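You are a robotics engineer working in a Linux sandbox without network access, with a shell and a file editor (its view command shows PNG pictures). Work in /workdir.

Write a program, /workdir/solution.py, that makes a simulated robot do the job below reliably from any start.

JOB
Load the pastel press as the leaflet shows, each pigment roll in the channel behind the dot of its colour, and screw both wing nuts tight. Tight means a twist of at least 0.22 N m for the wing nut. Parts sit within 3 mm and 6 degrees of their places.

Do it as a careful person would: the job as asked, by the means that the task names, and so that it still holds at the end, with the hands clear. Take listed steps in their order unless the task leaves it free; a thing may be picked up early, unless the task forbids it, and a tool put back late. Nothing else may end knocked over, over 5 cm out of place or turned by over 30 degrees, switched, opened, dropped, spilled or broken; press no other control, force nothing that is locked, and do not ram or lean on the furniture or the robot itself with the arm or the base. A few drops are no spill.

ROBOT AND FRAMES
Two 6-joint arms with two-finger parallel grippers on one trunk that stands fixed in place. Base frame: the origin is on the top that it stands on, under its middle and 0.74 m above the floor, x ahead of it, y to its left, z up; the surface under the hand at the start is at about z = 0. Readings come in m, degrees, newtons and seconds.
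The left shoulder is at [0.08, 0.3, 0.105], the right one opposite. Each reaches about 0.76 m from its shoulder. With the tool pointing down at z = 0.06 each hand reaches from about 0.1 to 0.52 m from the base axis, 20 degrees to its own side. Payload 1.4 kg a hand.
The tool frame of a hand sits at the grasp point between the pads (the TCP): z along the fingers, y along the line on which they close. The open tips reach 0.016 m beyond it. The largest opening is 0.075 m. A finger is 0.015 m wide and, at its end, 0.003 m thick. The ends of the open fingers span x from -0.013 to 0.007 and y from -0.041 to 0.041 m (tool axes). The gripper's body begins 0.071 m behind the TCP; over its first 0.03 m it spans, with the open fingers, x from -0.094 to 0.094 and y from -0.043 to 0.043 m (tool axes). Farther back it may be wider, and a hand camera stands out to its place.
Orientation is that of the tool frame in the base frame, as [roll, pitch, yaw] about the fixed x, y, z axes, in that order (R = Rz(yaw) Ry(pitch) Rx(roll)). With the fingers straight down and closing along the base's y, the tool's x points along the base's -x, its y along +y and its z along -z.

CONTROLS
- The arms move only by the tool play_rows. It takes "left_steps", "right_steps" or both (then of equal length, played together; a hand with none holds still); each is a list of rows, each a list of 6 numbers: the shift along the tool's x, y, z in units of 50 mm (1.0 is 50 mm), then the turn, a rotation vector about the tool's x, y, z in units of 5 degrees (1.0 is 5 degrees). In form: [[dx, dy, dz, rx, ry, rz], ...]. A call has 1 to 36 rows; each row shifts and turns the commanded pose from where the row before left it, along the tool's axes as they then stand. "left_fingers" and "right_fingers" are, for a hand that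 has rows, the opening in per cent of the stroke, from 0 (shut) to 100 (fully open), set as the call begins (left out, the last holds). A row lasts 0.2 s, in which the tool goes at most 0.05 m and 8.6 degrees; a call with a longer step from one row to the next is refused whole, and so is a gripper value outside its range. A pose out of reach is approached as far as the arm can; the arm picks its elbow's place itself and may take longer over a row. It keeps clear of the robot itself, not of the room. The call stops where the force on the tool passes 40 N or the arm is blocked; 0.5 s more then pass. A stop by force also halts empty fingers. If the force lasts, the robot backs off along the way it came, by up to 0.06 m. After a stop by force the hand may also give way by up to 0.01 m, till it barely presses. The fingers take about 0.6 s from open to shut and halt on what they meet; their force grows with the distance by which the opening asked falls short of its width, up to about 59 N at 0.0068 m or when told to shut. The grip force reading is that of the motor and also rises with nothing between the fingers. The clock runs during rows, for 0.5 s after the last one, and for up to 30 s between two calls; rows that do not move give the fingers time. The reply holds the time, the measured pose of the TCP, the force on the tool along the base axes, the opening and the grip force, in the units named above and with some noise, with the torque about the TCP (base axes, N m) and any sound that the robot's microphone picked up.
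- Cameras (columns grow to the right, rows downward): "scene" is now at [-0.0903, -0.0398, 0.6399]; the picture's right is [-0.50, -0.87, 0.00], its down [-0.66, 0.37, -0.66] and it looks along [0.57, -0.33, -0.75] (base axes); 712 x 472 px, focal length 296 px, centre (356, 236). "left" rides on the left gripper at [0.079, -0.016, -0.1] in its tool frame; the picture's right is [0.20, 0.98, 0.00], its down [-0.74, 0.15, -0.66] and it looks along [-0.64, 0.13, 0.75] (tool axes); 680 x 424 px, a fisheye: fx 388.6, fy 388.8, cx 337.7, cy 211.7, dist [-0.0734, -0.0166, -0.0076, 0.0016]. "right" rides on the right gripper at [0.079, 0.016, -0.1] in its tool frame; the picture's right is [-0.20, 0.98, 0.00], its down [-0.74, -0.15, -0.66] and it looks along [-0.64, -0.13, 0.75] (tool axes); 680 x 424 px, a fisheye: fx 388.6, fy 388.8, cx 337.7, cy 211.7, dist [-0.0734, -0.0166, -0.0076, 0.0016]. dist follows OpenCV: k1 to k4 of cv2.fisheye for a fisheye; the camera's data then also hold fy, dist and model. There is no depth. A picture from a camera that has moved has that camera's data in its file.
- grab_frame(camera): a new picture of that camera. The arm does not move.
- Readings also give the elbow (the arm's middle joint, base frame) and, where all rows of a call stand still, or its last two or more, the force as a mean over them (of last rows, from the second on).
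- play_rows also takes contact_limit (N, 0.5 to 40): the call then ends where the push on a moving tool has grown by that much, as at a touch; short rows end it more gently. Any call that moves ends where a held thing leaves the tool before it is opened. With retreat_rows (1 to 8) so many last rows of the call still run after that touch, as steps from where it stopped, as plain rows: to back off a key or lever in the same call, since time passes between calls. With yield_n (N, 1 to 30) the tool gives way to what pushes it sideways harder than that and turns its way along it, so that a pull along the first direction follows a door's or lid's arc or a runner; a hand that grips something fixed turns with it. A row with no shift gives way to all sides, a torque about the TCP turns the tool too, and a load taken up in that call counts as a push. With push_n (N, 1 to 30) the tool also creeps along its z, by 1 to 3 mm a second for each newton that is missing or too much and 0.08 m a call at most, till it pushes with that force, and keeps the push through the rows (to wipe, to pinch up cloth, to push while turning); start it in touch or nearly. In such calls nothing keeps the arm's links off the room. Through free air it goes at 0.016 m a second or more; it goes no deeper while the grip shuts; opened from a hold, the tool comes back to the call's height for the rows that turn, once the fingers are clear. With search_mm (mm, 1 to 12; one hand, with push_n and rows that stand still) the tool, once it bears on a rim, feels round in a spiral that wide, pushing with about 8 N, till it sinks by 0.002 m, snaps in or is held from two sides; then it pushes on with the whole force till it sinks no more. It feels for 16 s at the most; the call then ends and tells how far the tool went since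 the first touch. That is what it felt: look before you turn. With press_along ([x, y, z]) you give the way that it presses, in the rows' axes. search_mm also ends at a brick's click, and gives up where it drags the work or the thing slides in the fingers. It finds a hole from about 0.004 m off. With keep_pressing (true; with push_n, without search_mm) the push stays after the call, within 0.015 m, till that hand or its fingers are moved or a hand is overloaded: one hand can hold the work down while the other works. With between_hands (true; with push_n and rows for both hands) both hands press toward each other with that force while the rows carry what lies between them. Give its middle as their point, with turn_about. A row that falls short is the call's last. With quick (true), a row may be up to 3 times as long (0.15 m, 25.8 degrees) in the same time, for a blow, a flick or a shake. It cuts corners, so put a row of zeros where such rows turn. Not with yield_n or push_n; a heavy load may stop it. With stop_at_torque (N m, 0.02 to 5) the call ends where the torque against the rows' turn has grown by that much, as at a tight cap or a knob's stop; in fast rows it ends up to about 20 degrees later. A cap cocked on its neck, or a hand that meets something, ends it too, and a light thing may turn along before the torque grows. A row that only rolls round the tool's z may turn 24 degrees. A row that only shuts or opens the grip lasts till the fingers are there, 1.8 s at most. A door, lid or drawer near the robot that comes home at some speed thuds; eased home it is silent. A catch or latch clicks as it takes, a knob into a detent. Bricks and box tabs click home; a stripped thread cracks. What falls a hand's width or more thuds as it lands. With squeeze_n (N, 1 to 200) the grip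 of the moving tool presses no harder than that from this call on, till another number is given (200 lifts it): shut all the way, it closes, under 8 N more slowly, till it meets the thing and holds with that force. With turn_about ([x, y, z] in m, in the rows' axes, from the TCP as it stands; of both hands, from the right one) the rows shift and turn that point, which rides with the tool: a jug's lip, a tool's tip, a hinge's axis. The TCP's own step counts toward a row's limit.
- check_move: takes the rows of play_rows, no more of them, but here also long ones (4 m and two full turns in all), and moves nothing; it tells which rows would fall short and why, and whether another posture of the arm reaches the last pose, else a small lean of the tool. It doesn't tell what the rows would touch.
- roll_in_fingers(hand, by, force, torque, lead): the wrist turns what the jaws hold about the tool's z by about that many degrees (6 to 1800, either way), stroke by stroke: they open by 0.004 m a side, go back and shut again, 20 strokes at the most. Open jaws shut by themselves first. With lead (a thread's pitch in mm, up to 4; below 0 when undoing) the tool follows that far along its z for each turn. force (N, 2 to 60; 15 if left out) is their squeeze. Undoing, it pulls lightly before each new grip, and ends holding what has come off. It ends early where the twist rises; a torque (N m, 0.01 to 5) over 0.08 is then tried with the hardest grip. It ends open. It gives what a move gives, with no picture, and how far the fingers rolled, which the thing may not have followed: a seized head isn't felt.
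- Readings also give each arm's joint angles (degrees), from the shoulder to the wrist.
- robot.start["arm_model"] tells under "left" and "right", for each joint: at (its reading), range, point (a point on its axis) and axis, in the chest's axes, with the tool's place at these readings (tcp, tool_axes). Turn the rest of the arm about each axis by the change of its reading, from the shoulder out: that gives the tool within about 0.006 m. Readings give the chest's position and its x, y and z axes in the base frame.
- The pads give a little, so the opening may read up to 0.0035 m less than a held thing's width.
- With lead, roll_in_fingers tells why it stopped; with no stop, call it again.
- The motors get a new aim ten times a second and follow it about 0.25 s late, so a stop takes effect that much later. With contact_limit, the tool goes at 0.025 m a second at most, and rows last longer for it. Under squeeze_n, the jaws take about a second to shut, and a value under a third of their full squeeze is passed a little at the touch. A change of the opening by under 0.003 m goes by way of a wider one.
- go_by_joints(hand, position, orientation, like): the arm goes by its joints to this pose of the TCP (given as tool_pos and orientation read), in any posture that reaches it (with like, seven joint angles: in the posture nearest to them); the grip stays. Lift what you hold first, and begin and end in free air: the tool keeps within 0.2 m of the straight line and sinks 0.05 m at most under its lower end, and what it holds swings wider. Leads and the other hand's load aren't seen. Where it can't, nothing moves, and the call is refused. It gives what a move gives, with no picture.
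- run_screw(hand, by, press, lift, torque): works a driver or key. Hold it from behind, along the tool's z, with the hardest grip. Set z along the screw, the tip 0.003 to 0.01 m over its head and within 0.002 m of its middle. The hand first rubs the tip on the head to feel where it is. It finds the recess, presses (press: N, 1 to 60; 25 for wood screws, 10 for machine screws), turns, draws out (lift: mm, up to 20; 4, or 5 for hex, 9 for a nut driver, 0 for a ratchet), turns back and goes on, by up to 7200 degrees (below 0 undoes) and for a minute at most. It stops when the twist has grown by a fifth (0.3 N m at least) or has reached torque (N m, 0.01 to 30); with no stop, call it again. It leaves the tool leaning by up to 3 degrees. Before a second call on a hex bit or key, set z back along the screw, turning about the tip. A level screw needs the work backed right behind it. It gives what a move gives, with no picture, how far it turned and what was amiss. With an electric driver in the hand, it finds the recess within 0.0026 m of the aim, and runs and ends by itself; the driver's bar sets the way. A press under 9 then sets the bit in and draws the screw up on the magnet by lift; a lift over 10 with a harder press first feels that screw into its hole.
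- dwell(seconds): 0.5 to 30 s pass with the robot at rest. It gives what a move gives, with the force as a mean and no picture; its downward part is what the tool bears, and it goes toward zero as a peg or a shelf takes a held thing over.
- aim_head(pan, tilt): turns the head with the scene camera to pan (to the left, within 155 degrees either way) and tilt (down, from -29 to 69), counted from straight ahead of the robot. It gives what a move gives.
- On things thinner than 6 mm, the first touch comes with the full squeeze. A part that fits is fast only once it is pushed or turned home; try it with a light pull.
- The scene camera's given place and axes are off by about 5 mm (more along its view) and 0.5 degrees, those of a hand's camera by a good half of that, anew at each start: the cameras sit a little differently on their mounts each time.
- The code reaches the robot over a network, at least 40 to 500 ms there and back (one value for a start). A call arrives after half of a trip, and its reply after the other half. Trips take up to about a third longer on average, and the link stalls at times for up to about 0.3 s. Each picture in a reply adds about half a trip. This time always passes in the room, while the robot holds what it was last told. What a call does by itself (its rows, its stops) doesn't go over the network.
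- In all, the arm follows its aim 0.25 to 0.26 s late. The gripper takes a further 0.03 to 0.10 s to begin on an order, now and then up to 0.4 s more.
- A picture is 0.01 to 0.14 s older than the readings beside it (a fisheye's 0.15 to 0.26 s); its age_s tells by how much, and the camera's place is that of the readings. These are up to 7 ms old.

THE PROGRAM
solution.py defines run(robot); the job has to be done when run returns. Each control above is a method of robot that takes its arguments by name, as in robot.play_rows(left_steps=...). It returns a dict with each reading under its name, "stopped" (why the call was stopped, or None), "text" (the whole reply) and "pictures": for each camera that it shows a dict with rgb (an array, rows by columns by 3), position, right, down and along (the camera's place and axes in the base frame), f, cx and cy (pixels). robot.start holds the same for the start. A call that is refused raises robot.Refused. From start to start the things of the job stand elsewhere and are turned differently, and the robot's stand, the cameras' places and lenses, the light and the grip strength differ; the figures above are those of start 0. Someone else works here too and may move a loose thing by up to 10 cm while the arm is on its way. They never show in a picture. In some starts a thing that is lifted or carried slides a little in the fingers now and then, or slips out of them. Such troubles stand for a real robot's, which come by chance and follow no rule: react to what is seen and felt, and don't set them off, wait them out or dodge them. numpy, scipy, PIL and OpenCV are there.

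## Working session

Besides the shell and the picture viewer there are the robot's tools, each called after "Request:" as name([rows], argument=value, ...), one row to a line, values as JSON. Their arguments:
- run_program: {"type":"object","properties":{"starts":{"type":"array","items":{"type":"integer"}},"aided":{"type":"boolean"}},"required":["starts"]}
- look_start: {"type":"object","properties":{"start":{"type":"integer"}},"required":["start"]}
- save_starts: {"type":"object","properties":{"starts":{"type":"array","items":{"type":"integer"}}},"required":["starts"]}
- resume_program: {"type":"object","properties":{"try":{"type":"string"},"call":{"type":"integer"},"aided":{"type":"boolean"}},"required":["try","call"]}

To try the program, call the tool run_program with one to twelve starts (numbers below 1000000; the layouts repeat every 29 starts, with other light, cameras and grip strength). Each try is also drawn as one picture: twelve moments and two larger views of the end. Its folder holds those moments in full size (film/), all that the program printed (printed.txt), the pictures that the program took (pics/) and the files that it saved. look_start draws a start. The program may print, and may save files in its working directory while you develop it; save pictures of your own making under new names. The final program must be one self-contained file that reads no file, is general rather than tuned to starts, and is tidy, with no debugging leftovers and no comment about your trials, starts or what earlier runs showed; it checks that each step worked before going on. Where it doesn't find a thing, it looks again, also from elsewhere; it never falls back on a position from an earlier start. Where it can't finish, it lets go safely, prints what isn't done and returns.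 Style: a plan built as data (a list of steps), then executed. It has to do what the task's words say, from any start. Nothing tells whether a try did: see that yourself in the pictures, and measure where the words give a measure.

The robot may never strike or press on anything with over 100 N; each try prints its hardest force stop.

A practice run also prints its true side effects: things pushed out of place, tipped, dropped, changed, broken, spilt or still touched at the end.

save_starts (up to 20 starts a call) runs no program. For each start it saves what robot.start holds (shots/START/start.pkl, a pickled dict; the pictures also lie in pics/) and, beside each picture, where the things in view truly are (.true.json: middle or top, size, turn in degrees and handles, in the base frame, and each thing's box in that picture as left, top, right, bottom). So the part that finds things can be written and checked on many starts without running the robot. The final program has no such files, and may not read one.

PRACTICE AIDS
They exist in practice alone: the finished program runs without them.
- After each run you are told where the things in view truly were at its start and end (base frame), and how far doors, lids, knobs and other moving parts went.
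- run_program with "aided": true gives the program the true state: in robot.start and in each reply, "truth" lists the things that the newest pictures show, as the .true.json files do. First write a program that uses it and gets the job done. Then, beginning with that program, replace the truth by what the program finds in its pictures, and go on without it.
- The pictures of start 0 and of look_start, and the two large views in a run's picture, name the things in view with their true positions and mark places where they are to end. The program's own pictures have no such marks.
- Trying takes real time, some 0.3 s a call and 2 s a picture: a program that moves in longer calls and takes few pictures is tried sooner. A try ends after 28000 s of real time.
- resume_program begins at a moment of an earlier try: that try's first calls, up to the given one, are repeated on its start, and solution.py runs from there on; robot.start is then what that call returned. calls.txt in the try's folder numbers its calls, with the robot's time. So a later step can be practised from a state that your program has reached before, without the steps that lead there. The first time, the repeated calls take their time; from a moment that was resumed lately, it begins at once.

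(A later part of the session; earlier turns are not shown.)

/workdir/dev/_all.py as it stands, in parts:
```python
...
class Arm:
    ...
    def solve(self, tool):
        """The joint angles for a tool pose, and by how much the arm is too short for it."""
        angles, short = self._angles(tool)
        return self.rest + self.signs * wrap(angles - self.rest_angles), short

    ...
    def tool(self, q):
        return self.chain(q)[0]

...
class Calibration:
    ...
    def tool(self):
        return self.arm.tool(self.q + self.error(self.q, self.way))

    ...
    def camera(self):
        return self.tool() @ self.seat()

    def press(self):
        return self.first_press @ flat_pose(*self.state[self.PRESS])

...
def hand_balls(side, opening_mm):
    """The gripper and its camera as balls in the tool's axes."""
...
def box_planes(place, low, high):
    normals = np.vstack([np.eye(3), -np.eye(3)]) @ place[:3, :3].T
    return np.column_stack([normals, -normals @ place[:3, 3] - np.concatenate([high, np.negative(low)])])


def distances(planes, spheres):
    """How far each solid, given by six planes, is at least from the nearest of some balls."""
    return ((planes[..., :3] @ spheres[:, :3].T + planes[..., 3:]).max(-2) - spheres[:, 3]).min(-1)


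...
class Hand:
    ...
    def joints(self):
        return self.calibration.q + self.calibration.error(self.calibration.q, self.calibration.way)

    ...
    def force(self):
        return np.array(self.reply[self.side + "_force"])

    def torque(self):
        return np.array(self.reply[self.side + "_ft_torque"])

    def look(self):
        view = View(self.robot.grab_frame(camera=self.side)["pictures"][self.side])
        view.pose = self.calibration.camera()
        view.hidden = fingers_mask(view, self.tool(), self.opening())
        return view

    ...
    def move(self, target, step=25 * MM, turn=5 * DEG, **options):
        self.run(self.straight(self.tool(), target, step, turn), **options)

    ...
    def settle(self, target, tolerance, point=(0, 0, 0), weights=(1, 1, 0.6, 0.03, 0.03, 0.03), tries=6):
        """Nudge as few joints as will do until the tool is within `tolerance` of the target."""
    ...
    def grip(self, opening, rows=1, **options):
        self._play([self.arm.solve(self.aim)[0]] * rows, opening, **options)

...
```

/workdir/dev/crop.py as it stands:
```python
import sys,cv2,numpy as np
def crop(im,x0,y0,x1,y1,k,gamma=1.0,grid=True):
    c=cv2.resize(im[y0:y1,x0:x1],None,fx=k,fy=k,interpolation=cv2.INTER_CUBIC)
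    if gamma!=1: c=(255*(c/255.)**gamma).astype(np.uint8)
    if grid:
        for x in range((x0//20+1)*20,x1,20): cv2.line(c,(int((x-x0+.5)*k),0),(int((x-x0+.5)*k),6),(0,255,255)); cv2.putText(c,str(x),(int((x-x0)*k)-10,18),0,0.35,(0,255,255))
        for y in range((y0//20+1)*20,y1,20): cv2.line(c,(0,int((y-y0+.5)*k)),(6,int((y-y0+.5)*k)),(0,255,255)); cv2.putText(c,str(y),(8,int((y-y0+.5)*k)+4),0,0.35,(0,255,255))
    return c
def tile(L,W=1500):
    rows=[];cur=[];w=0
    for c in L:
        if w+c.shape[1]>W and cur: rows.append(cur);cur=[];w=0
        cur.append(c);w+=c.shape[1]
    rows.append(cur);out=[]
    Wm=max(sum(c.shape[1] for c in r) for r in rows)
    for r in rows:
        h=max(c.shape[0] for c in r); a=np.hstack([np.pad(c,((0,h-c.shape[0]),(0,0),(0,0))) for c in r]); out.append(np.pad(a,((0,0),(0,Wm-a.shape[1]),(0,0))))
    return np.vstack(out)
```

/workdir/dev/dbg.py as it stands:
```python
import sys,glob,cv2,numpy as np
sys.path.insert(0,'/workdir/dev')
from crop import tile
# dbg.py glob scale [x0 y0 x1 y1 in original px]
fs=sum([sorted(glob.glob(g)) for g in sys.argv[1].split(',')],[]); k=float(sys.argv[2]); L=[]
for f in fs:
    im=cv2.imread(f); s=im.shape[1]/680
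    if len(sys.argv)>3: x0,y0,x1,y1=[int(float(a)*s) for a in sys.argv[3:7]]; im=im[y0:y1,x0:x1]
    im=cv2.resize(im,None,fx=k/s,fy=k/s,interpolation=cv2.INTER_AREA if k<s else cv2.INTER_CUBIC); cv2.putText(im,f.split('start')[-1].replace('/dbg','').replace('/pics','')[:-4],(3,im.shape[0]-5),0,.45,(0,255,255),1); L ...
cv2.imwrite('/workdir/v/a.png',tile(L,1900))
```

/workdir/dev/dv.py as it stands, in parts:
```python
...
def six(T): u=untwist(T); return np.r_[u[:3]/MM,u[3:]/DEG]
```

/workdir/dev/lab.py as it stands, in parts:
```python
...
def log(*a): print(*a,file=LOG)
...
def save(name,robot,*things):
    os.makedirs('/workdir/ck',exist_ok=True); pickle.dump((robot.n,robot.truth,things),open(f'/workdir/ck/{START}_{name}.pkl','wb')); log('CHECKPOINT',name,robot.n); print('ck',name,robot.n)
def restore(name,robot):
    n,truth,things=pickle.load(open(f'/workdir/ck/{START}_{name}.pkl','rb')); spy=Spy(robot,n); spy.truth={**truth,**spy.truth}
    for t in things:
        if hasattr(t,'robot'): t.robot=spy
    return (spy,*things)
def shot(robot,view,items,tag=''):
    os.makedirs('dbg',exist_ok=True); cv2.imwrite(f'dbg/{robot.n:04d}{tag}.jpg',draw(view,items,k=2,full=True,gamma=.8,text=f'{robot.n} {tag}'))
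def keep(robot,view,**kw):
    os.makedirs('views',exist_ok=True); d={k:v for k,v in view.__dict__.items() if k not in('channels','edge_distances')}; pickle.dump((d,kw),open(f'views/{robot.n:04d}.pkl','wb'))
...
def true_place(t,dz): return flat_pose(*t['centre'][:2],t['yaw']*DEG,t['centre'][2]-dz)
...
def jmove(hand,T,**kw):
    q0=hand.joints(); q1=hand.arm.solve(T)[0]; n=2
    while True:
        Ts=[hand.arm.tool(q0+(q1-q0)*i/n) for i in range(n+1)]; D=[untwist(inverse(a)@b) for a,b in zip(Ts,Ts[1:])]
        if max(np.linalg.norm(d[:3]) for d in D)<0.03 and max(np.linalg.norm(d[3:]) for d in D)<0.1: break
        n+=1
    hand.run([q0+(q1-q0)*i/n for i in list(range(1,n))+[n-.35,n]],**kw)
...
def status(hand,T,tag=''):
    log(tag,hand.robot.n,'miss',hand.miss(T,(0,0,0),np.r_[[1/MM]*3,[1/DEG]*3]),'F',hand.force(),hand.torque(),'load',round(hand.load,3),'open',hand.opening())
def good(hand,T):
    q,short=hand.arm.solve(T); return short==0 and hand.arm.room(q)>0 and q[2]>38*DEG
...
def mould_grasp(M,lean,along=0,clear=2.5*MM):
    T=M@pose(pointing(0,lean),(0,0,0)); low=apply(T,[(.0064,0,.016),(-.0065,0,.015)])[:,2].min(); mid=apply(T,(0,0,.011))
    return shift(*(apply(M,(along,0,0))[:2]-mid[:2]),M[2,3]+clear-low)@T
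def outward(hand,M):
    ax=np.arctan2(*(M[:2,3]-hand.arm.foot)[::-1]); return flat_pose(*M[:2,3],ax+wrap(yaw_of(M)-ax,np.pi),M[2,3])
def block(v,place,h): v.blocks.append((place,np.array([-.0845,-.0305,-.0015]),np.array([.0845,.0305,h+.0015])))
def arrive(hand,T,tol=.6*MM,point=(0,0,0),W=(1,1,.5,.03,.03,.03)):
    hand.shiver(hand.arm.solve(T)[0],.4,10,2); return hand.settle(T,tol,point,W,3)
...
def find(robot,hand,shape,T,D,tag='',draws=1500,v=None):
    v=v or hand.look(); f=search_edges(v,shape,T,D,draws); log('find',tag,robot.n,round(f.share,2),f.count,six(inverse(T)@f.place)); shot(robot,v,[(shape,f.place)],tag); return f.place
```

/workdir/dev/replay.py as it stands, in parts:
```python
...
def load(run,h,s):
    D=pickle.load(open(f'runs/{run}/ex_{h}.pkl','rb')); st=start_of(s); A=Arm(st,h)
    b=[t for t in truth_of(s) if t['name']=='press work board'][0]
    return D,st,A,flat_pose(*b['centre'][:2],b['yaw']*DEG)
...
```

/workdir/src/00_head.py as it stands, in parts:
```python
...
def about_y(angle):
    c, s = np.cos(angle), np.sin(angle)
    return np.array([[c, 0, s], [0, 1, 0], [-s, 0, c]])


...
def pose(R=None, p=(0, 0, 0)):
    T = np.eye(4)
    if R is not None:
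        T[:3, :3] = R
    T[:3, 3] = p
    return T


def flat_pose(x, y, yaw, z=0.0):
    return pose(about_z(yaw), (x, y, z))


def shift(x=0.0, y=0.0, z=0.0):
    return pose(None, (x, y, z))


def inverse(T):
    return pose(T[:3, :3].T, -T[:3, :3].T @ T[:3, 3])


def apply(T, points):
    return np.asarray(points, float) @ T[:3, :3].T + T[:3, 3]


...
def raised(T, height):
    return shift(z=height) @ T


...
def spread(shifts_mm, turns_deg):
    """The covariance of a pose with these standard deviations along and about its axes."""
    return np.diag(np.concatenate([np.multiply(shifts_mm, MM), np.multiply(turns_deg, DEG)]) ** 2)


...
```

```bash
cd /workdir; cat runs/012_start37/log.txt; python dev/dbg.py 'runs/012_start37/dbg/01[01]*,runs/012_start37/dbg/012[0-4]*,runs/012_start37/dbg/017[5-9]*,runs/012_start37/dbg/018*' 0.9
```

```text
find roll 100 0.96 59 [3.5  1.6  2.59 0.09 0.04 0.92]
find roll2 102 0.92 59 [-0.54 -0.39  0.48  0.44 -0.13  0.59]
at roll 104 miss [ 0.46  0.49 -0.22 -0.   -0.   -0.19] F [-0.6 -2.7 -1.6] [ 0.02 -0.03 -0.01] load 0.0 open 0.075
gripped 105 miss [ 0.11  0.26 -0.36 -0.07  0.05 -0.21] F [0.9 0.  0.2] [ 0.01  0.01 -0.03] load 0.0 open 0.0444
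13.6
find held 107 0.95 41 [-0.12 -0.   -0.31  0.98  0.    0.57]
held [  0.02  -0.    14.67   0.57 179.89  -2.49]
lean 0.0
fix True
find mould 109 0.64 142 [ 0.    0.25  0.86 -0.78  0.29 -0.33]
[  0.07  -0.56  24.86  -0.46  -1.23 179.77]
fix True
find mould 111 0.64 137 [ 0.36 -0.02 -0.59 -0.08 -0.32  0.13]
[ -0.16  -0.43  24.27   0.04  -1.36 179.9 ]
find held 111 0.95 43 [ 0.47 -0.04 -0.79 -0.52 -0.   -0.93]
held [ -0.45  -0.02  15.46  -0.89 179.91  -1.67]
above 114 miss [ 0.21  0.13  0.03  0.5  -0.09 -0.31] F [-0.8  0.7 -1.8] [ 0.04 -0.06 -0.02] load 0.0 open 0.0444
down 0.003 115 miss [ 0.05 -0.53 -1.69  0.19 -0.08 -0.24] F [-3.9 -0.1 -1.7] [ 0.03 -0.02  0.  ] load 0.0 open 0.0444
down -0.002 116 miss [-0.06 -0.36 -3.18  0.05  0.05 -0.02] F [-1.2  0.3  1.3] [-0.02  0.03  0.02] load 0.0 open 0.0444
down -0.006 117 miss [-0.22  0.07 -6.85  0.06  0.33 -0.03] F [-0.5 -0.5  4.4] [-0.12  0.09  0.  ] load 0.0 open 0.0444
fix True
find laid 122 0.55 59 [ 0.1   0.16 -0.12 -1.03 -0.17 -0.55]
find roll 126 0.85 59 [ 4.69  1.46  1.39 -0.43  0.01  0.57]
find roll2 128 0.83 59 [ 0.18 -0.03  0.24 -0.49  0.22 -0.36]
at roll 130 miss [ 0.5   0.8   0.61  0.02 -0.04 -0.03] F [-0.6 -0.8  0.1] [ 0.01 -0.01 -0.02] load 0.0 open 0.0749
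gripped 131 miss [ 0.53  0.15  0.71 -0.03  0.01 -0.11] F [0.9 0.2 0.1] [ 0.01 -0.04  0.02] load 0.0 open 0.0444
13.0
find held 133 0.94 42 [-0.98 -0.03 -0.21  0.95  0.    0.74]
held [   1.25   -0.03   13.49   -0.98 -179.75    0.1 ]
lean 0.0
fix True
find mould 135 0.64 178 [-0.3  -0.22  0.62 -0.    0.43 -0.23]
[  0.2   -0.23  24.88  -0.63  -1.36 179.67]
fix True
find mould 137 0.67 163 [ 0.5  -0.08 -0.73  0.31 -0.23  0.09]
[ -0.16  -0.1   24.15  -0.27  -0.87 179.77]
find held 137 0.92 43 [-0.73 -0.02  0.84  0.3   0.02 -0.35]
held [   1.98   -0.06   12.65   -0.42 -179.73    0.57]
above 141 miss [ 0.27  0.03  1.23 -0.02  0.42  0.15] F [ 0.7 -0.3  0.2] [ 0.02 -0.04  0.01] load 0.0 open 0.0444
down 0.003 142 miss [ 1.11 -0.22 -1.44 -0.03  0.17 -0.09] F [-2.9  0.1 -0.9] [ 0.01 -0.02 -0.04] load 0.0 open 0.0444
down -0.002 143 miss [ 0.55  0.04 -5.91  0.05  0.37  0.08] F [ 1.2 -0.3  3.6] [-0.04  0.07  0.  ] load 0.0 open 0.0443
down -0.006 144 miss [ 0.54 -0.16 -9.75 -0.01  0.43 -0.09] F [ 1.4 -0.2  5.7] [-0.08  0.08 -0.01] load 0.0 open 0.0444
fix True
find laid 149 0.59 59 [-0.05 -0.89 -0.1  -0.87 -0.12 -0.55]
find roll 153 0.82 59 [-2.51 -1.79  0.74 -0.61 -0.2  -0.34]
find roll2 155 0.86 59 [-0.02 -0.02  0.65 -0.47  0.07 -0.39]
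at roll 157 miss [-0.41 -0.14  0.41 -0.16  0.24  0.1 ] F [1.3 0.2 0.6] [ 0.    0.05 -0.02] load 0.0 open 0.0749
gripped 158 miss [-0.24 -0.09  0.41 -0.1   0.17  0.11] F [-0.3  0.1  0.7] [-0.03 -0.03 -0.03] load 0.0 open 0.0445
11.5
find held 160 0.94 41 [-0.06 -0.02  0.98  0.12  0.   -0.83]
held [  0.18  -0.    12.62  -1.13 179.89   1.81]
lean 0.0
fix True
find mould 162 0.59 226 [-0.91 -0.29  1.09  0.58  0.08  0.14]
[  0.79   0.29  25.25  -0.4    0.04 179.91]
fix True
find mould 164 0.55 206 [ 0.02  0.06 -0.36 -0.1  -0.26  0.14]
[   0.84    0.26   24.88   -0.02    0.11 -179.96]
find held 164 0.96 41 [-0.19  0.01  0.38  0.29  0.   -0.01]
held [  0.37   0.02  12.24  -1.14 179.89   1.36]
above 167 miss [ 0.54  0.17  0.44  0.1  -0.05  0.13] F [0.1 0.2 0.1] [ 0.01  0.05 -0.01] load 0.0 open 0.0445
down 0.003 168 miss [ 0.06  0.15 -1.59 -0.11 -0.02 -0.11] F [0.6 0.7 1.6] [-0.05 -0.02  0.02] load 0.0 open 0.0445
down -0.002 169 miss [-0.2  -0.08 -5.93 -0.17  0.3   0.01] F [1.1 0.2 3.7] [ 0.03 -0.03  0.  ] load 0.0 open 0.0445
down -0.006 170 miss [-0.36 -0.38 -9.44 -0.12  0.37  0.06] F [ 2.4 -0.2  5.4] [ 0.07 -0.03  0.04] load 0.0 open 0.0445
fix True
find laid 175 0.59 59 [-0.73  0.44  0.63 -0.78 -0.04 -0.43]
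CHECKPOINT rolls 176
lean 25.0
find upper 180 0.88 102 [ 4.82  1.42  3.2  -0.26  0.24 -0.3 ]
find upper 182 0.83 128 [-2.47 -1.91 -1.69  0.09 -0.35 -0.14]
find upper 184 0.81 157 [ 0.11 -0.2  -0.92  0.15  0.06  0.05]
CHECKPOINT upper_hover 184
```

View /workdir/v/a.png

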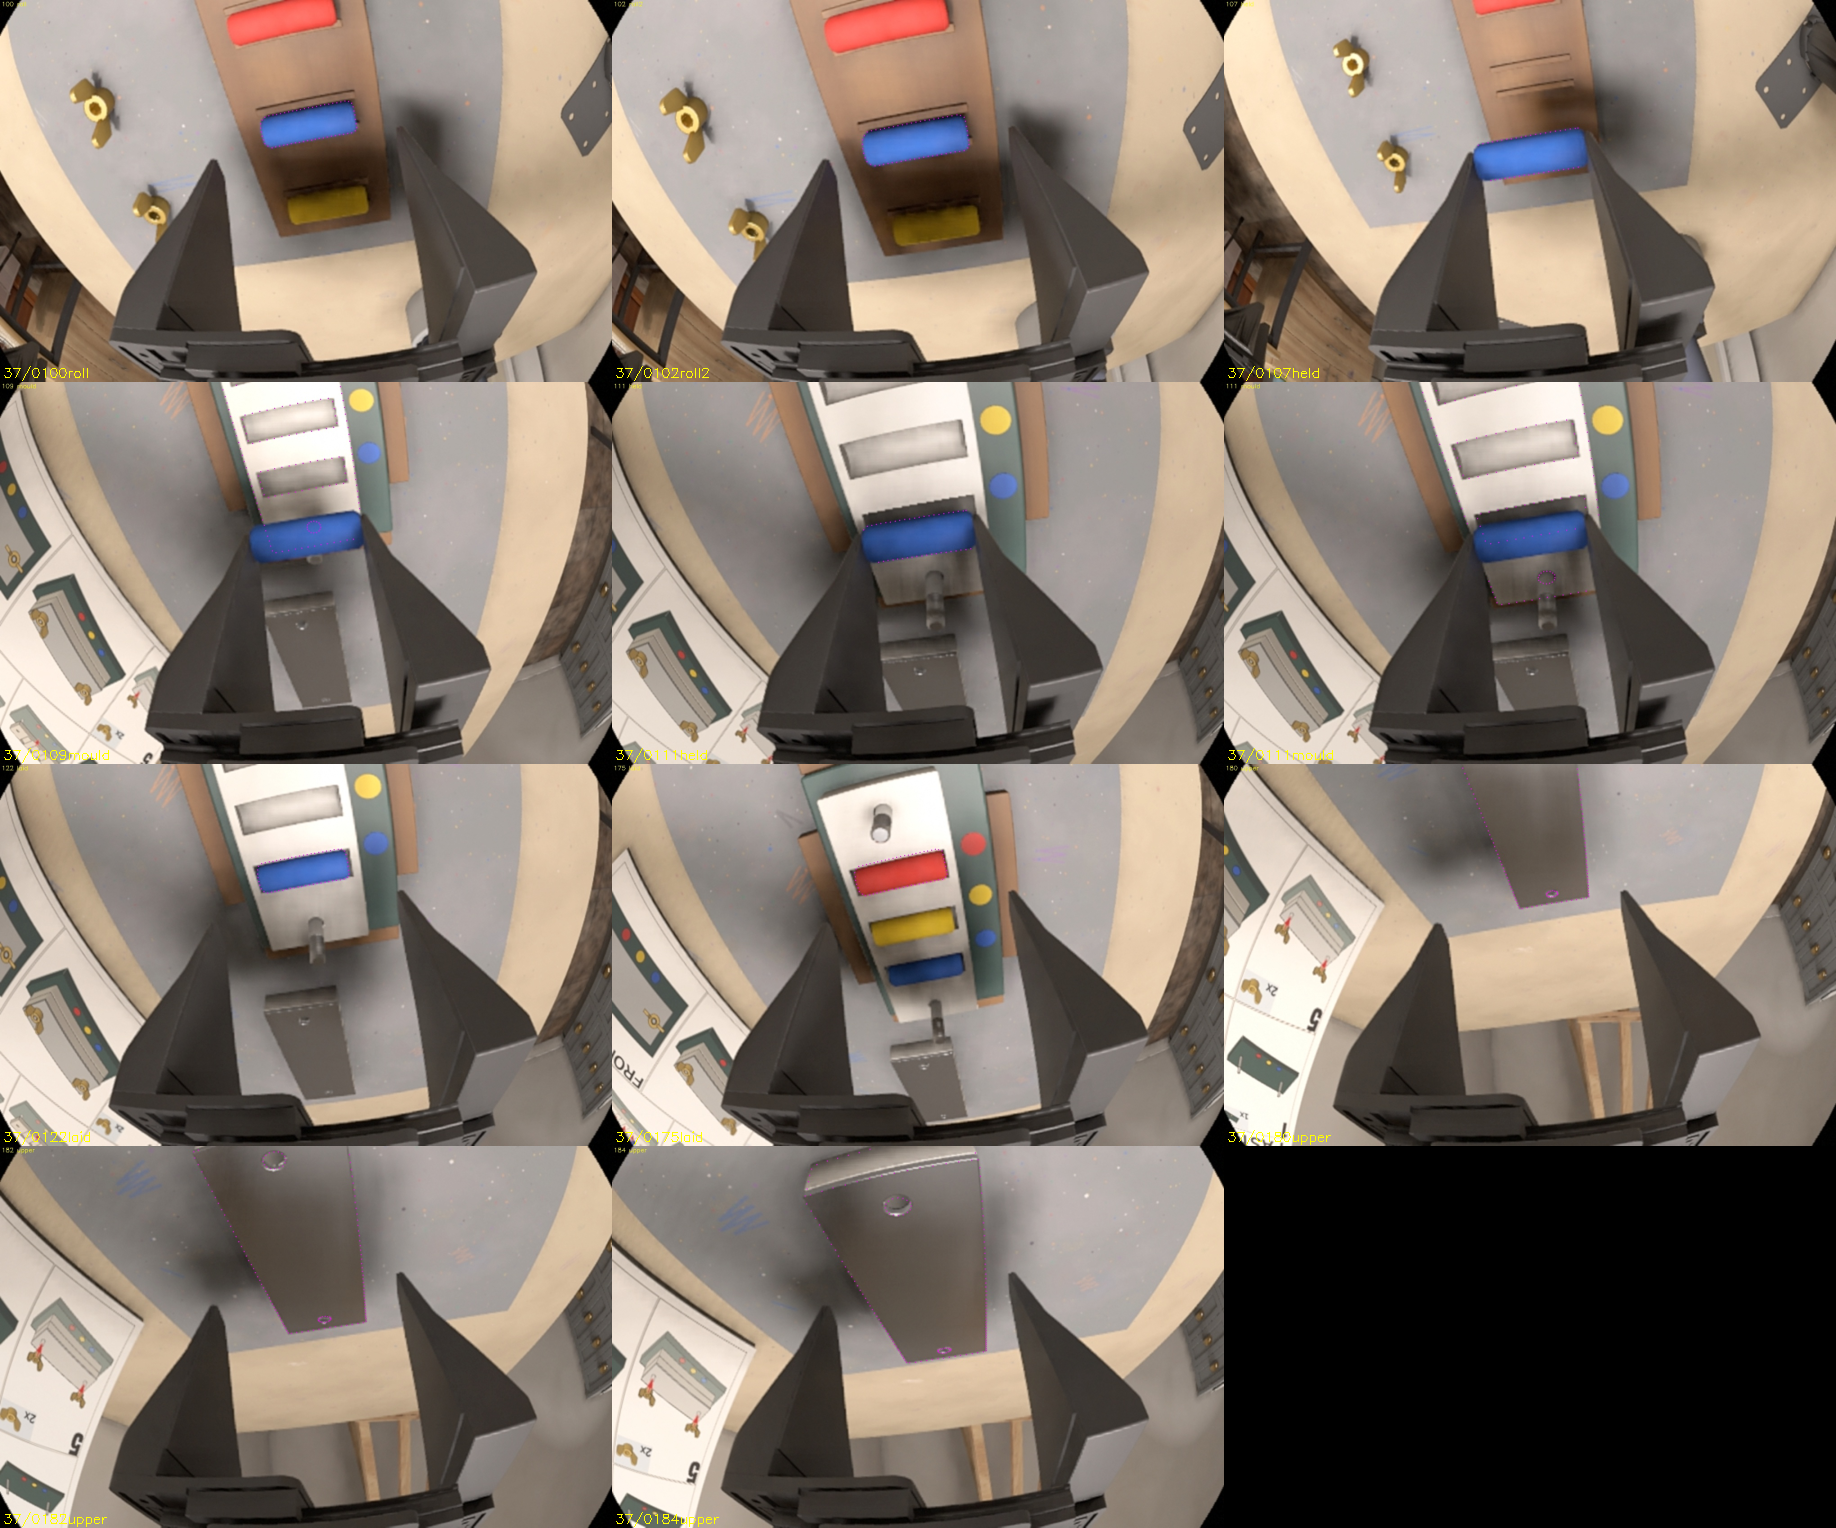

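```bash
cd /workdir; cat > solution.py <<'E'
import sys; sys.path.insert(0,'/workdir/dev')
from lab import *
def run(robot):
    robot,hand,U,lean=restore('upper_hover',robot); C=hand.calibration
    B=flat_pose(.45,-.257,135*DEG)
    def est(t,dz): return C.press()@inverse(B)@true_place(t,dz)
    G=mould_grasp(U,lean,-.03); hand.move(raised(G,.004),step=5*MM); arrive(hand,G,.8*MM); status(hand,G,'at upper')
    hand.grip(0,5); status(hand,G,'gripped'); held=inverse(hand.tool())@U; held[1,3]=0
    hand.load=.15; hand.load_point=apply(held,(0,0,.01)); hand.doubt[6,6]=.1**2
    hand.move(raised(hand.tool(),.085),step=10*MM); status(hand,G,'lifted'); held=inverse(hand.tool())@find(robot,hand,upper_outline,hand.tool()@held,spread([2,1,2],[2,2,1]),'held',600); log('held',six(held))
    def at(x=0,y=0,z=0): return outward(hand,C.press())@flat_pose(x*MM,y*MM,0,STUD_TOP+z*MM)@inverse(held)
    def now(): return six(inverse(outward(hand,C.press()))@hand.tool()@held)
    def peek():
        nonlocal held
        v=hand.look(); new=inverse(hand.tool())@find(robot,hand,upper_outline,hand.tool()@held,spread([1,1,1],[1,1,1]),'held',300,v); log('slip',six(inverse(held)@new)); held=new
        block(v,hand.tool()@held,.02); block(v,C.press()@shift(z=.024),.018); b=C.camera(); log('fix',hand.fix(v),six(inverse(b)@C.camera())); shot(robot,v,[(press_outline,C.press())],'press')
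    W=(1,1,.5,.03,.04,.07)
    jmove(hand,at(0,55,25)); peek(); hand.move(at(0,0,12)); peek(); arrive(hand,at(0,0,3),.6*MM,held[:3,3],W); peek(); hand.settle(at(0,0,2.5),.6*MM,held[:3,3],W,3); log('above',now(),hand.load)
    for z in (-7,-25,-38):
        hand.move(at(z=z),step=3*MM,free=False); log('down',z,now(),hand.force())
    M=hand.tool()@held
    hand.load=0; hand.run([hand.joints()],free=False); log('rest',now(),hand.force()); hand.grip(.075,3); log('open',now(),hand.force())
    hand.doubt[6]=0; hand.doubt[:,6]=0; hand.doubt[:6,:6]+=spread([1]*3,[.3]*3)
    hand.move(raised(hand.tool(),.05)); v=hand.look(); block(v,C.press()@shift(z=.024),.038); log(hand.fix(v)); v.blocks=[]; M=find(robot,hand,upper_outline,M,spread([2,2,2],[2,2,2]),'placed',300,v); log(six(inverse(outward(hand,C.press()))@M))
    save('upper',robot,hand)
    N=outward(hand,est(robot.truth['wing nut'][0],.0125)); N[2,3]=.01; lean=20*DEG
    def grasp(N): return mould_grasp(N,lean,0,2*MM)
    jmove(hand,raised(grasp(N),.09)); hand.move(raised(grasp(N),.045)); N=find(robot,hand,nut_outline,N,spread([6,6,2],[.5,.5,5]),'nut')
    hand.move(raised(grasp(N),.02)); N=find(robot,hand,nut_outline,N,spread([2,2,1.5],[.5,.5,2]),'nut2'); G=grasp(N)
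    hand.move(raised(G,.003),step=5*MM); arrive(hand,G,.7*MM); status(hand,G,'at nut'); N=find(robot,hand,nut_outline,N,spread([1,1,1],[.5,.5,1]),'nut3')
    hand.grip(0,5); status(hand,G,'gripped'); log(hand.reply['right_gripper_force'])
    held=inverse(hand.tool())@N; held[1,3]=0; log('held',six(held))
    hand.move(raised(hand.tool(),.09)); held=inverse(hand.tool())@find(robot,hand,nut_outline,hand.tool()@held,spread([1,.3,1],[2,2,3]),'held',300); log('held',six(held))
    save('nut_held',robot,hand,held)
E
```

```text
(no output)
```

Request:
resume_program(try="012_start37", call=184, aided=true)

```text
start 37: the program ran to its end; ended at 492 s after 37 calls; force stops 0; side effects: press nut0 is still touched; picture: runs/013_start37/film.png
truly, at the start (base frame, m): lower mould middle [0.582, -0.196, 0.019], turned 139.0 degrees; steel-backed upper mould middle [0.598, -0.443, 0.02], turned -45.0 degrees; blue pigment roll middle [0.242, -0.098, 0.026], turned 135.0 degrees; yellow pigment roll middle [0.203, -0.059, 0.026], turned 135.0 degrees; red pigment roll middle [0.281, -0.136, 0.026], turned 135.0 degrees; wing nut middle [0.351, -0.045, 0.023], turned 135.0 degrees; wing nut middle [0.291, 0.016, 0.023], turned 135.0 degrees; press bed middle [0.455, -0.252, 0.042], turned 135.0 degrees; press work board middle [0.45, -0.257, 0.011], turned 135.0 degrees; leaflet middle [0.317, -0.535, 0.133], turned 139.0 degrees
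truly, at the end (base frame, m): lower mould middle [0.45, -0.257, 0.033], turned 135.0 degrees; steel-backed upper mould middle [0.451, -0.257, 0.052], turned -45.0 degrees; wing nut middle [0.351, -0.045, 0.111], turned 135.0 degrees; wing nut middle [0.291, 0.016, 0.023], turned 135.0 degrees; press work board middle [0.45, -0.257, 0.011], turned 135.0 degrees; press bed middle [0.455, -0.252, 0.042], turned 135.0 degrees
ck upper 210
ck nut_held 221
```

```bash
cd /workdir; cat runs/013_start37/log.txt; python dev/dbg.py 'runs/013_start37/dbg/*press*,runs/013_start37/dbg/02*held*,runs/013_start37/dbg/*placed*,runs/013_start37/dbg/*nut*' 0.9
```

```text
at upper 189 miss [-1.73  0.18 -4.14  0.23  0.12 -0.36] F [ 4.2 -0.8  1.2] [0.02 0.04 0.03] load 0.0 open 0.0748
gripped 190 miss [-1.28  0.4  -3.82  0.34  0.01 -0.38] F [ 0.1 -0.3  0.8] [ 0.07 -0.01  0.  ] load 0.0 open 0.0579
lifted 191 miss [  5.51  -1.22 -85.11  -0.09  -1.21  -0.29] F [-1.7  1.3 -4.2] [ 0.05  0.04 -0.01] load 0.26 open 0.0579
find held 192 0.78 144 [-1.37 -0.26 -0.58 -0.23 -0.14 -0.13]
held [ -18.72   -0.25   35.52    0.69 -154.89   -0.15]
find held 194 0.77 144 [-0.06 -0.03 -0.01 -0.12 -0.    0.01]
slip [-0.06 -0.03 -0.01 -0.12 -0.    0.01]
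fix True [-0.11 -0.49 -0.09  0.08 -0.04 -0.1 ]
find held 196 0.77 144 [ 0.02 -0.    0.   -0.07 -0.   -0.03]
slip [ 0.02 -0.    0.   -0.07 -0.   -0.03]
fix True [ 0.32 -0.65 -0.14  0.11  0.03 -0.03]
find held 200 0.77 144 [-0.01 -0.02 -0.02 -0.13  0.    0.01]
slip [-0.01 -0.02 -0.02 -0.13  0.    0.01]
fix True [-0.31  0.12  0.42 -0.08 -0.14 -0.02]
above [-0.43 -0.71 76.73 -0.15  0.16  0.02] 0.3074702091427476
down -7 [-0.71 -0.08 68.73 -0.13  0.01  0.12] [ 1.1  0.3 -3.5]
down -25 [-0.3  -0.28 50.32 -0.13  0.09 -0.07] [ 0.   0.6 -3.1]
down -38 [-0.15 -0.32 42.49  0.13 -0.12  0.18] [ 1.2 -0.1  0.9]
rest [-0.35 -0.62 42.49  0.05 -0.11  0.22] [ 1.7 -0.2  0.2]
open [-0.35 -0.62 42.49  0.05 -0.11  0.22] [-0.2  0.1  0.3]
True
find placed 210 0.77 127 [ 0.49  0.41  0.09 -0.32  0.47  0.08]
[ 0.28  0.08 42.58 -0.18  0.36  0.26]
CHECKPOINT upper 210
find nut 213 0.77 64 [-3.09 -0.4   0.85 -0.03  0.13 -0.1 ]
find nut2 215 0.77 63 [-0.14  0.23  0.19 -0.12  0.14 -0.36]
at nut 217 miss [ 0.03  0.16 -0.98 -0.    0.2  -0.01] F [0.3 0.8 1.4] [-0.01 -0.03  0.03] load 0.0 open 0.0748
find nut3 218 0.66 59 [-0.72  0.17  0.27 -0.11 -0.01  0.09]
gripped 219 miss [-0.05  0.12 -0.98 -0.    0.21  0.08] F [ 0.6 -0.2 -0.5] [ 0.03 -0.04  0.  ] load 0.0 open 0.0168
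57.3
held [   4.07    0.     19.72   -0.31 -159.87   -0.33]
find held 221 0.48 43 [ 0.43 -0.05 -0.34  1.34  0.02  3.43]
held [   3.79   -0.05   20.19   -4.76 -159.76    2.39]
CHECKPOINT nut_held 221
```

View /workdir/v/a.png

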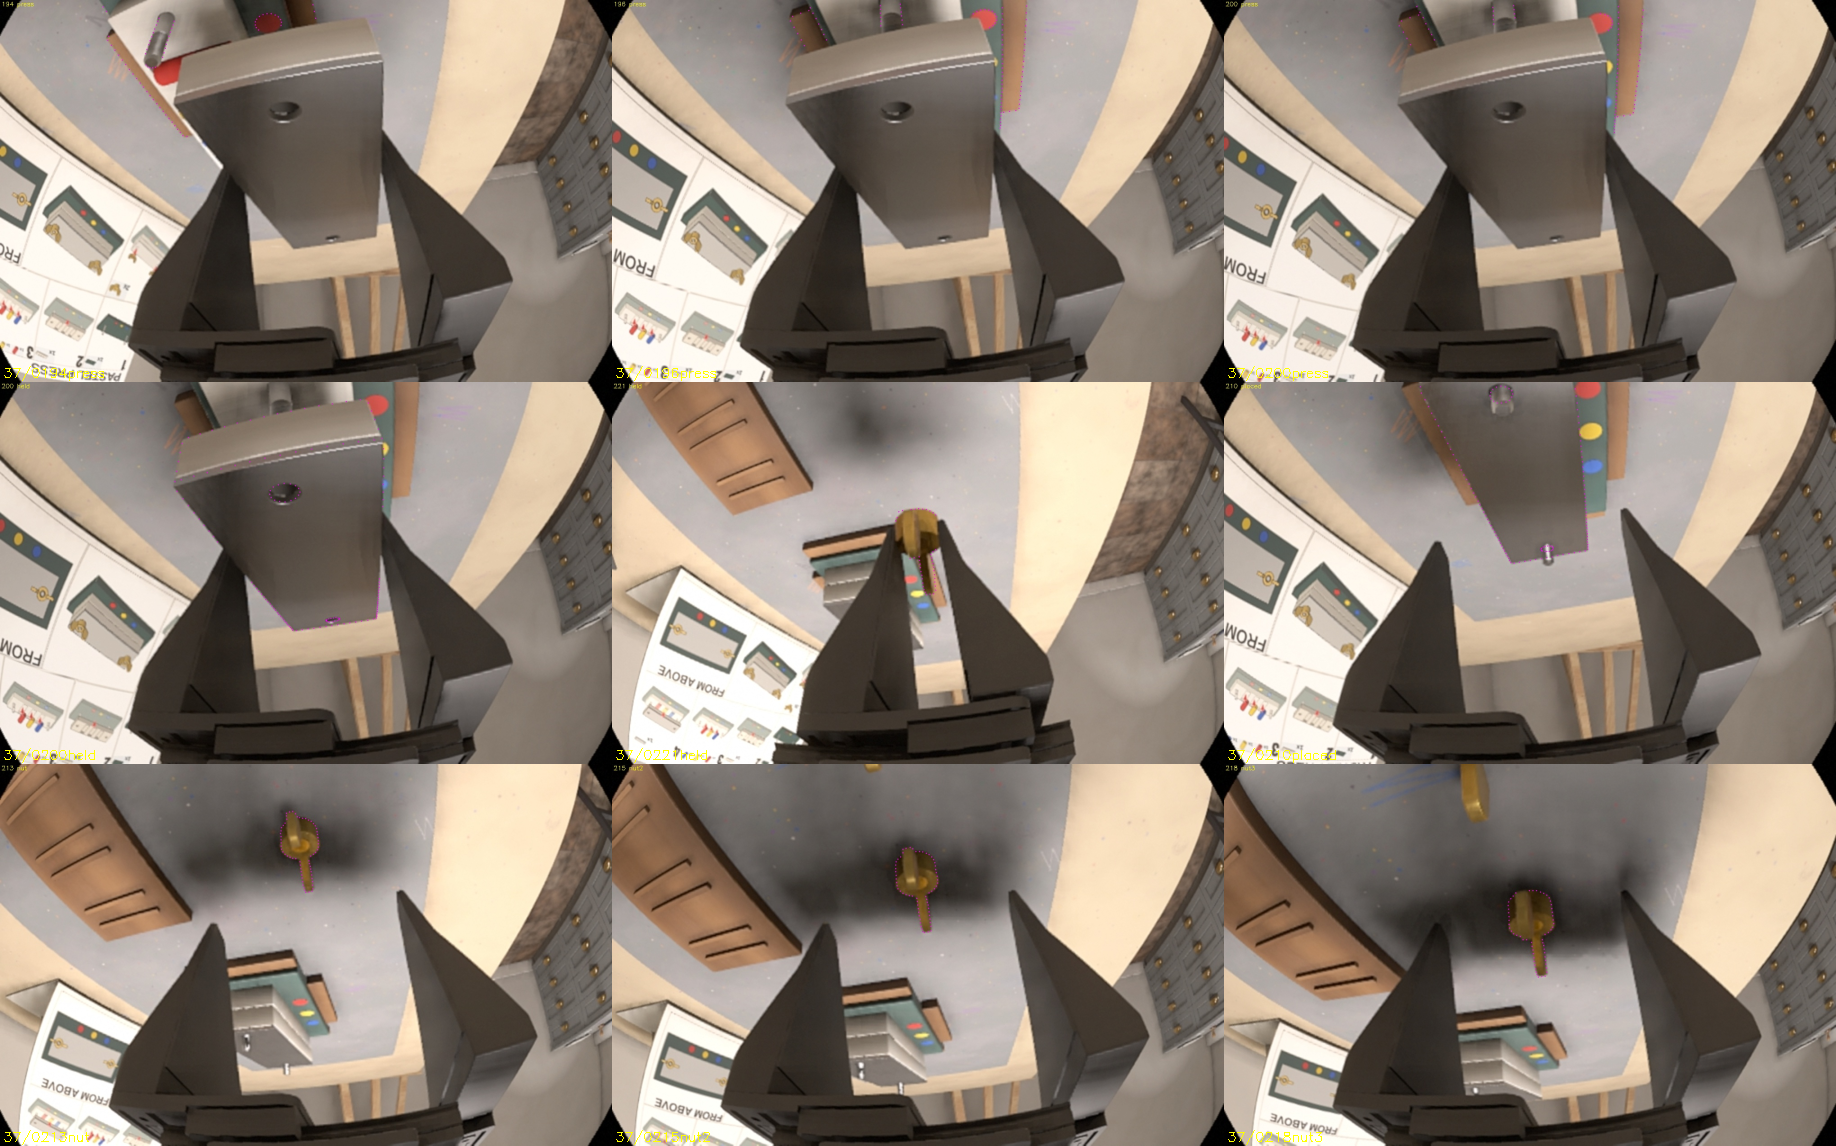

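```bash
cd /workdir; cat > dev/a.py <<'E'
from lab import *
n,truth,(hand,U,lean)=pickle.load(open('/workdir/ck/37_upper_hover.pkl','rb'))
P=hand.calibration.press(); G=mould_grasp(U,lean,-.03)
for dz in (0,.004):
    T=raised(G,dz); S=hand_balls('right',75).copy(); S[:,:3]=apply(T,S[:,:3])
    pl=box_planes(P,np.array([-.073,-.004,0]),np.array([-.065,.004,.074]))
    d=[distances(pl,S[i:i+1]) for i in range(len(S))]; i=np.argmin(d); print(len(S),d[i]/MM,hand_balls('right',75)[i]/MM,apply(inverse(P),S[i,:3])/MM)
E
python dev/a.py
cat > solution.py <<'E'
import sys; sys.path.insert(0,'/workdir/dev')
from lab import *
def run(robot):
    robot,hand,held=restore('nut_held',robot); C=hand.calibration
    def stud(): return C.press()@shift(-STUD_X,0,STUD_TOP)
    ax=np.arctan2(*(stud()[:2,3]-hand.arm.foot)[::-1])
    held=pose(about_y(-160*DEG),held[:3,3])
    def at(turn,z,x=0,y=0): return flat_pose(*(stud()[:2,3]+(x*MM,y*MM)),ax+turn*DEG,STUD_TOP+z*MM)@inverse(held)
    def now(): return six(inverse(flat_pose(*stud()[:2,3],ax,STUD_TOP))@hand.tool()@held)
    log([(t,good(hand,at(t,0))) for t in range(-120,121,20)])
    def peek():
        v=hand.look(); N=find(robot,hand,nut_outline,hand.tool()@held,spread([1,.3,1],[1,1,3]),'held',300,v); log('slip',six(inverse(held)@inverse(hand.tool())@N))
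        block(v,C.press()@shift(z=.024),.038); b=C.camera(); log('fix',hand.fix(v),six(inverse(b)@C.camera())); shot(robot,v,[(press_outline,C.press())],'press'); keep(robot,v,press=C.press(),nut=hand.tool()@held)
    jmove(hand,at(0,40)); peek(); jmove(hand,at(70,25)); peek(); hand.move(at(70,8),step=5*MM); peek()
    arrive(hand,at(70,3),.5*MM,held[:3,3]); peek(); hand.settle(at(70,2),.5*MM,held[:3,3],tries=3); log('above',now())
    save('nut_above',robot,hand,held,ax)
    for z in (-2,-5,-9):
        hand.move(at(70,z),step=1.5*MM,free=False); log('down',z,now(),hand.force(),hand.torque())
    peek()
    for t in range(50,-71,-20):
        hand.run([hand.arm.solve(at(t+d,-9))[0] for d in (15,10,5,0)],free=False); log('turn',t,now(),hand.force(),hand.torque())
    peek()
    save('nut_turned',robot,hand,held,ax)
    for z in (0,5,12):
        hand.move(at(-70,z),step=1.5*MM,free=False); log('pull',z,now(),hand.force(),hand.torque())
    peek()
E
```

```text
125 -0.25858595085839764 [  86.   17. -108.   18.] [-80.44   9.45  91.74]
125 3.7414140491416057 [  86.   17. -108.   18.] [-80.44   9.45  95.74]
```

Request:
resume_program(try="013_start37", call=221, aided=true)

```text
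start 37: the program ran to its end; ended at 547 s after 28 calls; force stops 0; side effects: press nut0 is still touched; picture: runs/014_start37/film.png
truly, at the start (base frame, m): lower mould middle [0.582, -0.196, 0.019], turned 139.0 degrees; steel-backed upper mould middle [0.598, -0.443, 0.02], turned -45.0 degrees; blue pigment roll middle [0.242, -0.098, 0.026], turned 135.0 degrees; yellow pigment roll middle [0.203, -0.059, 0.026], turned 135.0 degrees; red pigment roll middle [0.281, -0.136, 0.026], turned 135.0 degrees; wing nut middle [0.351, -0.045, 0.023], turned 135.0 degrees; wing nut middle [0.291, 0.016, 0.023], turned 135.0 degrees; press bed middle [0.455, -0.252, 0.042], turned 135.0 degrees; press work board middle [0.45, -0.257, 0.011], turned 135.0 degrees; leaflet middle [0.317, -0.535, 0.133], turned 139.0 degrees
truly, at the end (base frame, m): lower mould middle [0.45, -0.257, 0.033], turned 135.0 degrees; steel-backed upper mould middle [0.451, -0.257, 0.052], turned -45.0 degrees; wing nut middle [0.499, -0.305, 0.081], turned 110.0 degrees; wing nut middle [0.291, 0.016, 0.023], turned 135.0 degrees; press bed middle [0.455, -0.252, 0.042], turned 135.0 degrees; press work board middle [0.45, -0.257, 0.011], turned 135.0 degrees; leaflet middle [0.317, -0.535, 0.133], turned 139.0 degrees
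ck nut_above 233
ck nut_turned 245
```

```bash
cd /workdir; cat runs/014_start37/log.txt; python dev/dbg.py 'runs/014_start37/dbg/*press*' 1.5 170 0 520 300
```

```text
[(-120, False), (-100, False), (-80, np.True_), (-60, np.True_), (-40, np.True_), (-20, np.True_), (0, np.True_), (20, np.True_), (40, np.True_), (60, np.True_), (80, np.True_), (100, False), (120, False)]
find held 223 0.59 40 [ 0.31 -0.05 -0.09 -0.9   0.19  0.68]
slip [ 0.31 -0.05 -0.09 -0.9   0.19  0.68]
fix False [0. 0. 0. 0. 0. 0.]
find held 225 0.35 40 [-0.26  0.01  0.4  -0.17  0.04 -0.04]
slip [-0.26  0.01  0.4  -0.17  0.04 -0.04]
fix True [-0.23 -0.08 -0.94  0.24  0.14  0.01]
find held 227 0.49 40 [ 0.1  -0.04 -0.11 -0.47  0.19  0.47]
slip [ 0.1  -0.04 -0.11 -0.47  0.19  0.47]
fix True [-0.11  0.23 -0.21 -0.02 -0.02 -0.05]
find held 232 0.5 39 [ 0.11 -0.07 -0.15 -0.56  0.12  0.45]
slip [ 0.11 -0.07 -0.15 -0.56  0.12  0.45]
fix True [-0.13 -0.18  0.13  0.02 -0.    0.  ]
above [-0.17 -0.1   1.53 -0.34 -0.3  70.27]
CHECKPOINT nut_above 233
down -2 [-0.87 -0.23 -2.48 -0.2   0.01 70.09] [-3.7  0.4 -1.6] [-0.03 -0.05  0.01]
down -5 [-0.89 -0.19 -4.   -0.05 -0.07 70.1 ] [-1.7  0.1 -0.7] [-0.01  0.05  0.02]
down -9 [-0.56  0.04 -4.25 -0.13 -0.13 70.02] [1.3 0.4 2.4] [ 0.04  0.26 -0.01]
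find held 237 0.58 40 [ 0.14 -0.07 -0.13 -0.64  0.14  0.49]
slip [ 0.14 -0.07 -0.13 -0.64  0.14  0.49]
fix True [-0.02  0.17 -0.16 -0.02 -0.02 -0.03]
turn 50 [-0.67  0.68 -3.79 -0.15 -0.35 50.31] [ 4.6 -0.8  3.5] [-0.05  0.32  0.11]
turn 30 [-0.84  0.4  -4.14 -0.15 -0.09 30.5 ] [0.9 0.  2.5] [-0.01 -0.04  0.02]
turn 10 [-0.92  0.2  -4.56 -0.02 -0.28 10.5 ] [-1.1 -0.8  0.7] [-0.01  0.03  0.03]
turn -10 [-0.79  0.73 -4.77 -0.16 -0.28 -9.56] [ 0.7 -0.4  0.6] [-0.06  0.03  0.05]
turn -30 [ -0.97   1.02  -4.54  -0.17  -0.32 -29.3 ] [-0.1 -0.1  0.9] [-0.03  0.01  0.01]
turn -50 [ -0.88  -0.13  -4.6    0.06  -0.64 -49.37] [-1.8  0.6 -1. ] [-0.1   0.15  0.02]
turn -70 [ -0.88   0.97  -4.89   0.12  -0.31 -69.36] [-0.8  0.6  1.3] [ 0.02 -0.04  0.04]
find held 245 0.8 40 [ 0.55 -0.1  -0.42 -0.8   0.02  0.84]
slip [ 0.55 -0.1  -0.42 -0.8   0.02  0.84]
fix False [0. 0. 0. 0. 0. 0.]
CHECKPOINT nut_turned 245
pull 0 [ -1.04   0.53  -4.53  -0.16   0.13 -70.24] [-3.4 -0.9 -5.7] [ 0.05 -0.28  0.01]
pull 5 [ -0.85   0.52  -3.91  -0.34   0.59 -70.2 ] [-0.4  0.1 -4.7] [ 0.05 -0.24  0.01]
pull 12 [ -2.19   0.42  -3.72  -0.86   1.24 -70.44] [ -6.2  -1.  -10.7] [ 0.04 -0.45  0.04]
find held 249 0.83 41 [ 0.6  -0.05 -0.54 -0.24 -0.37  1.18]
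slip [ 0.6  -0.05 -0.54 -0.24 -0.37  1.18]
fix False [0. 0. 0. 0. 0. 0.]
```

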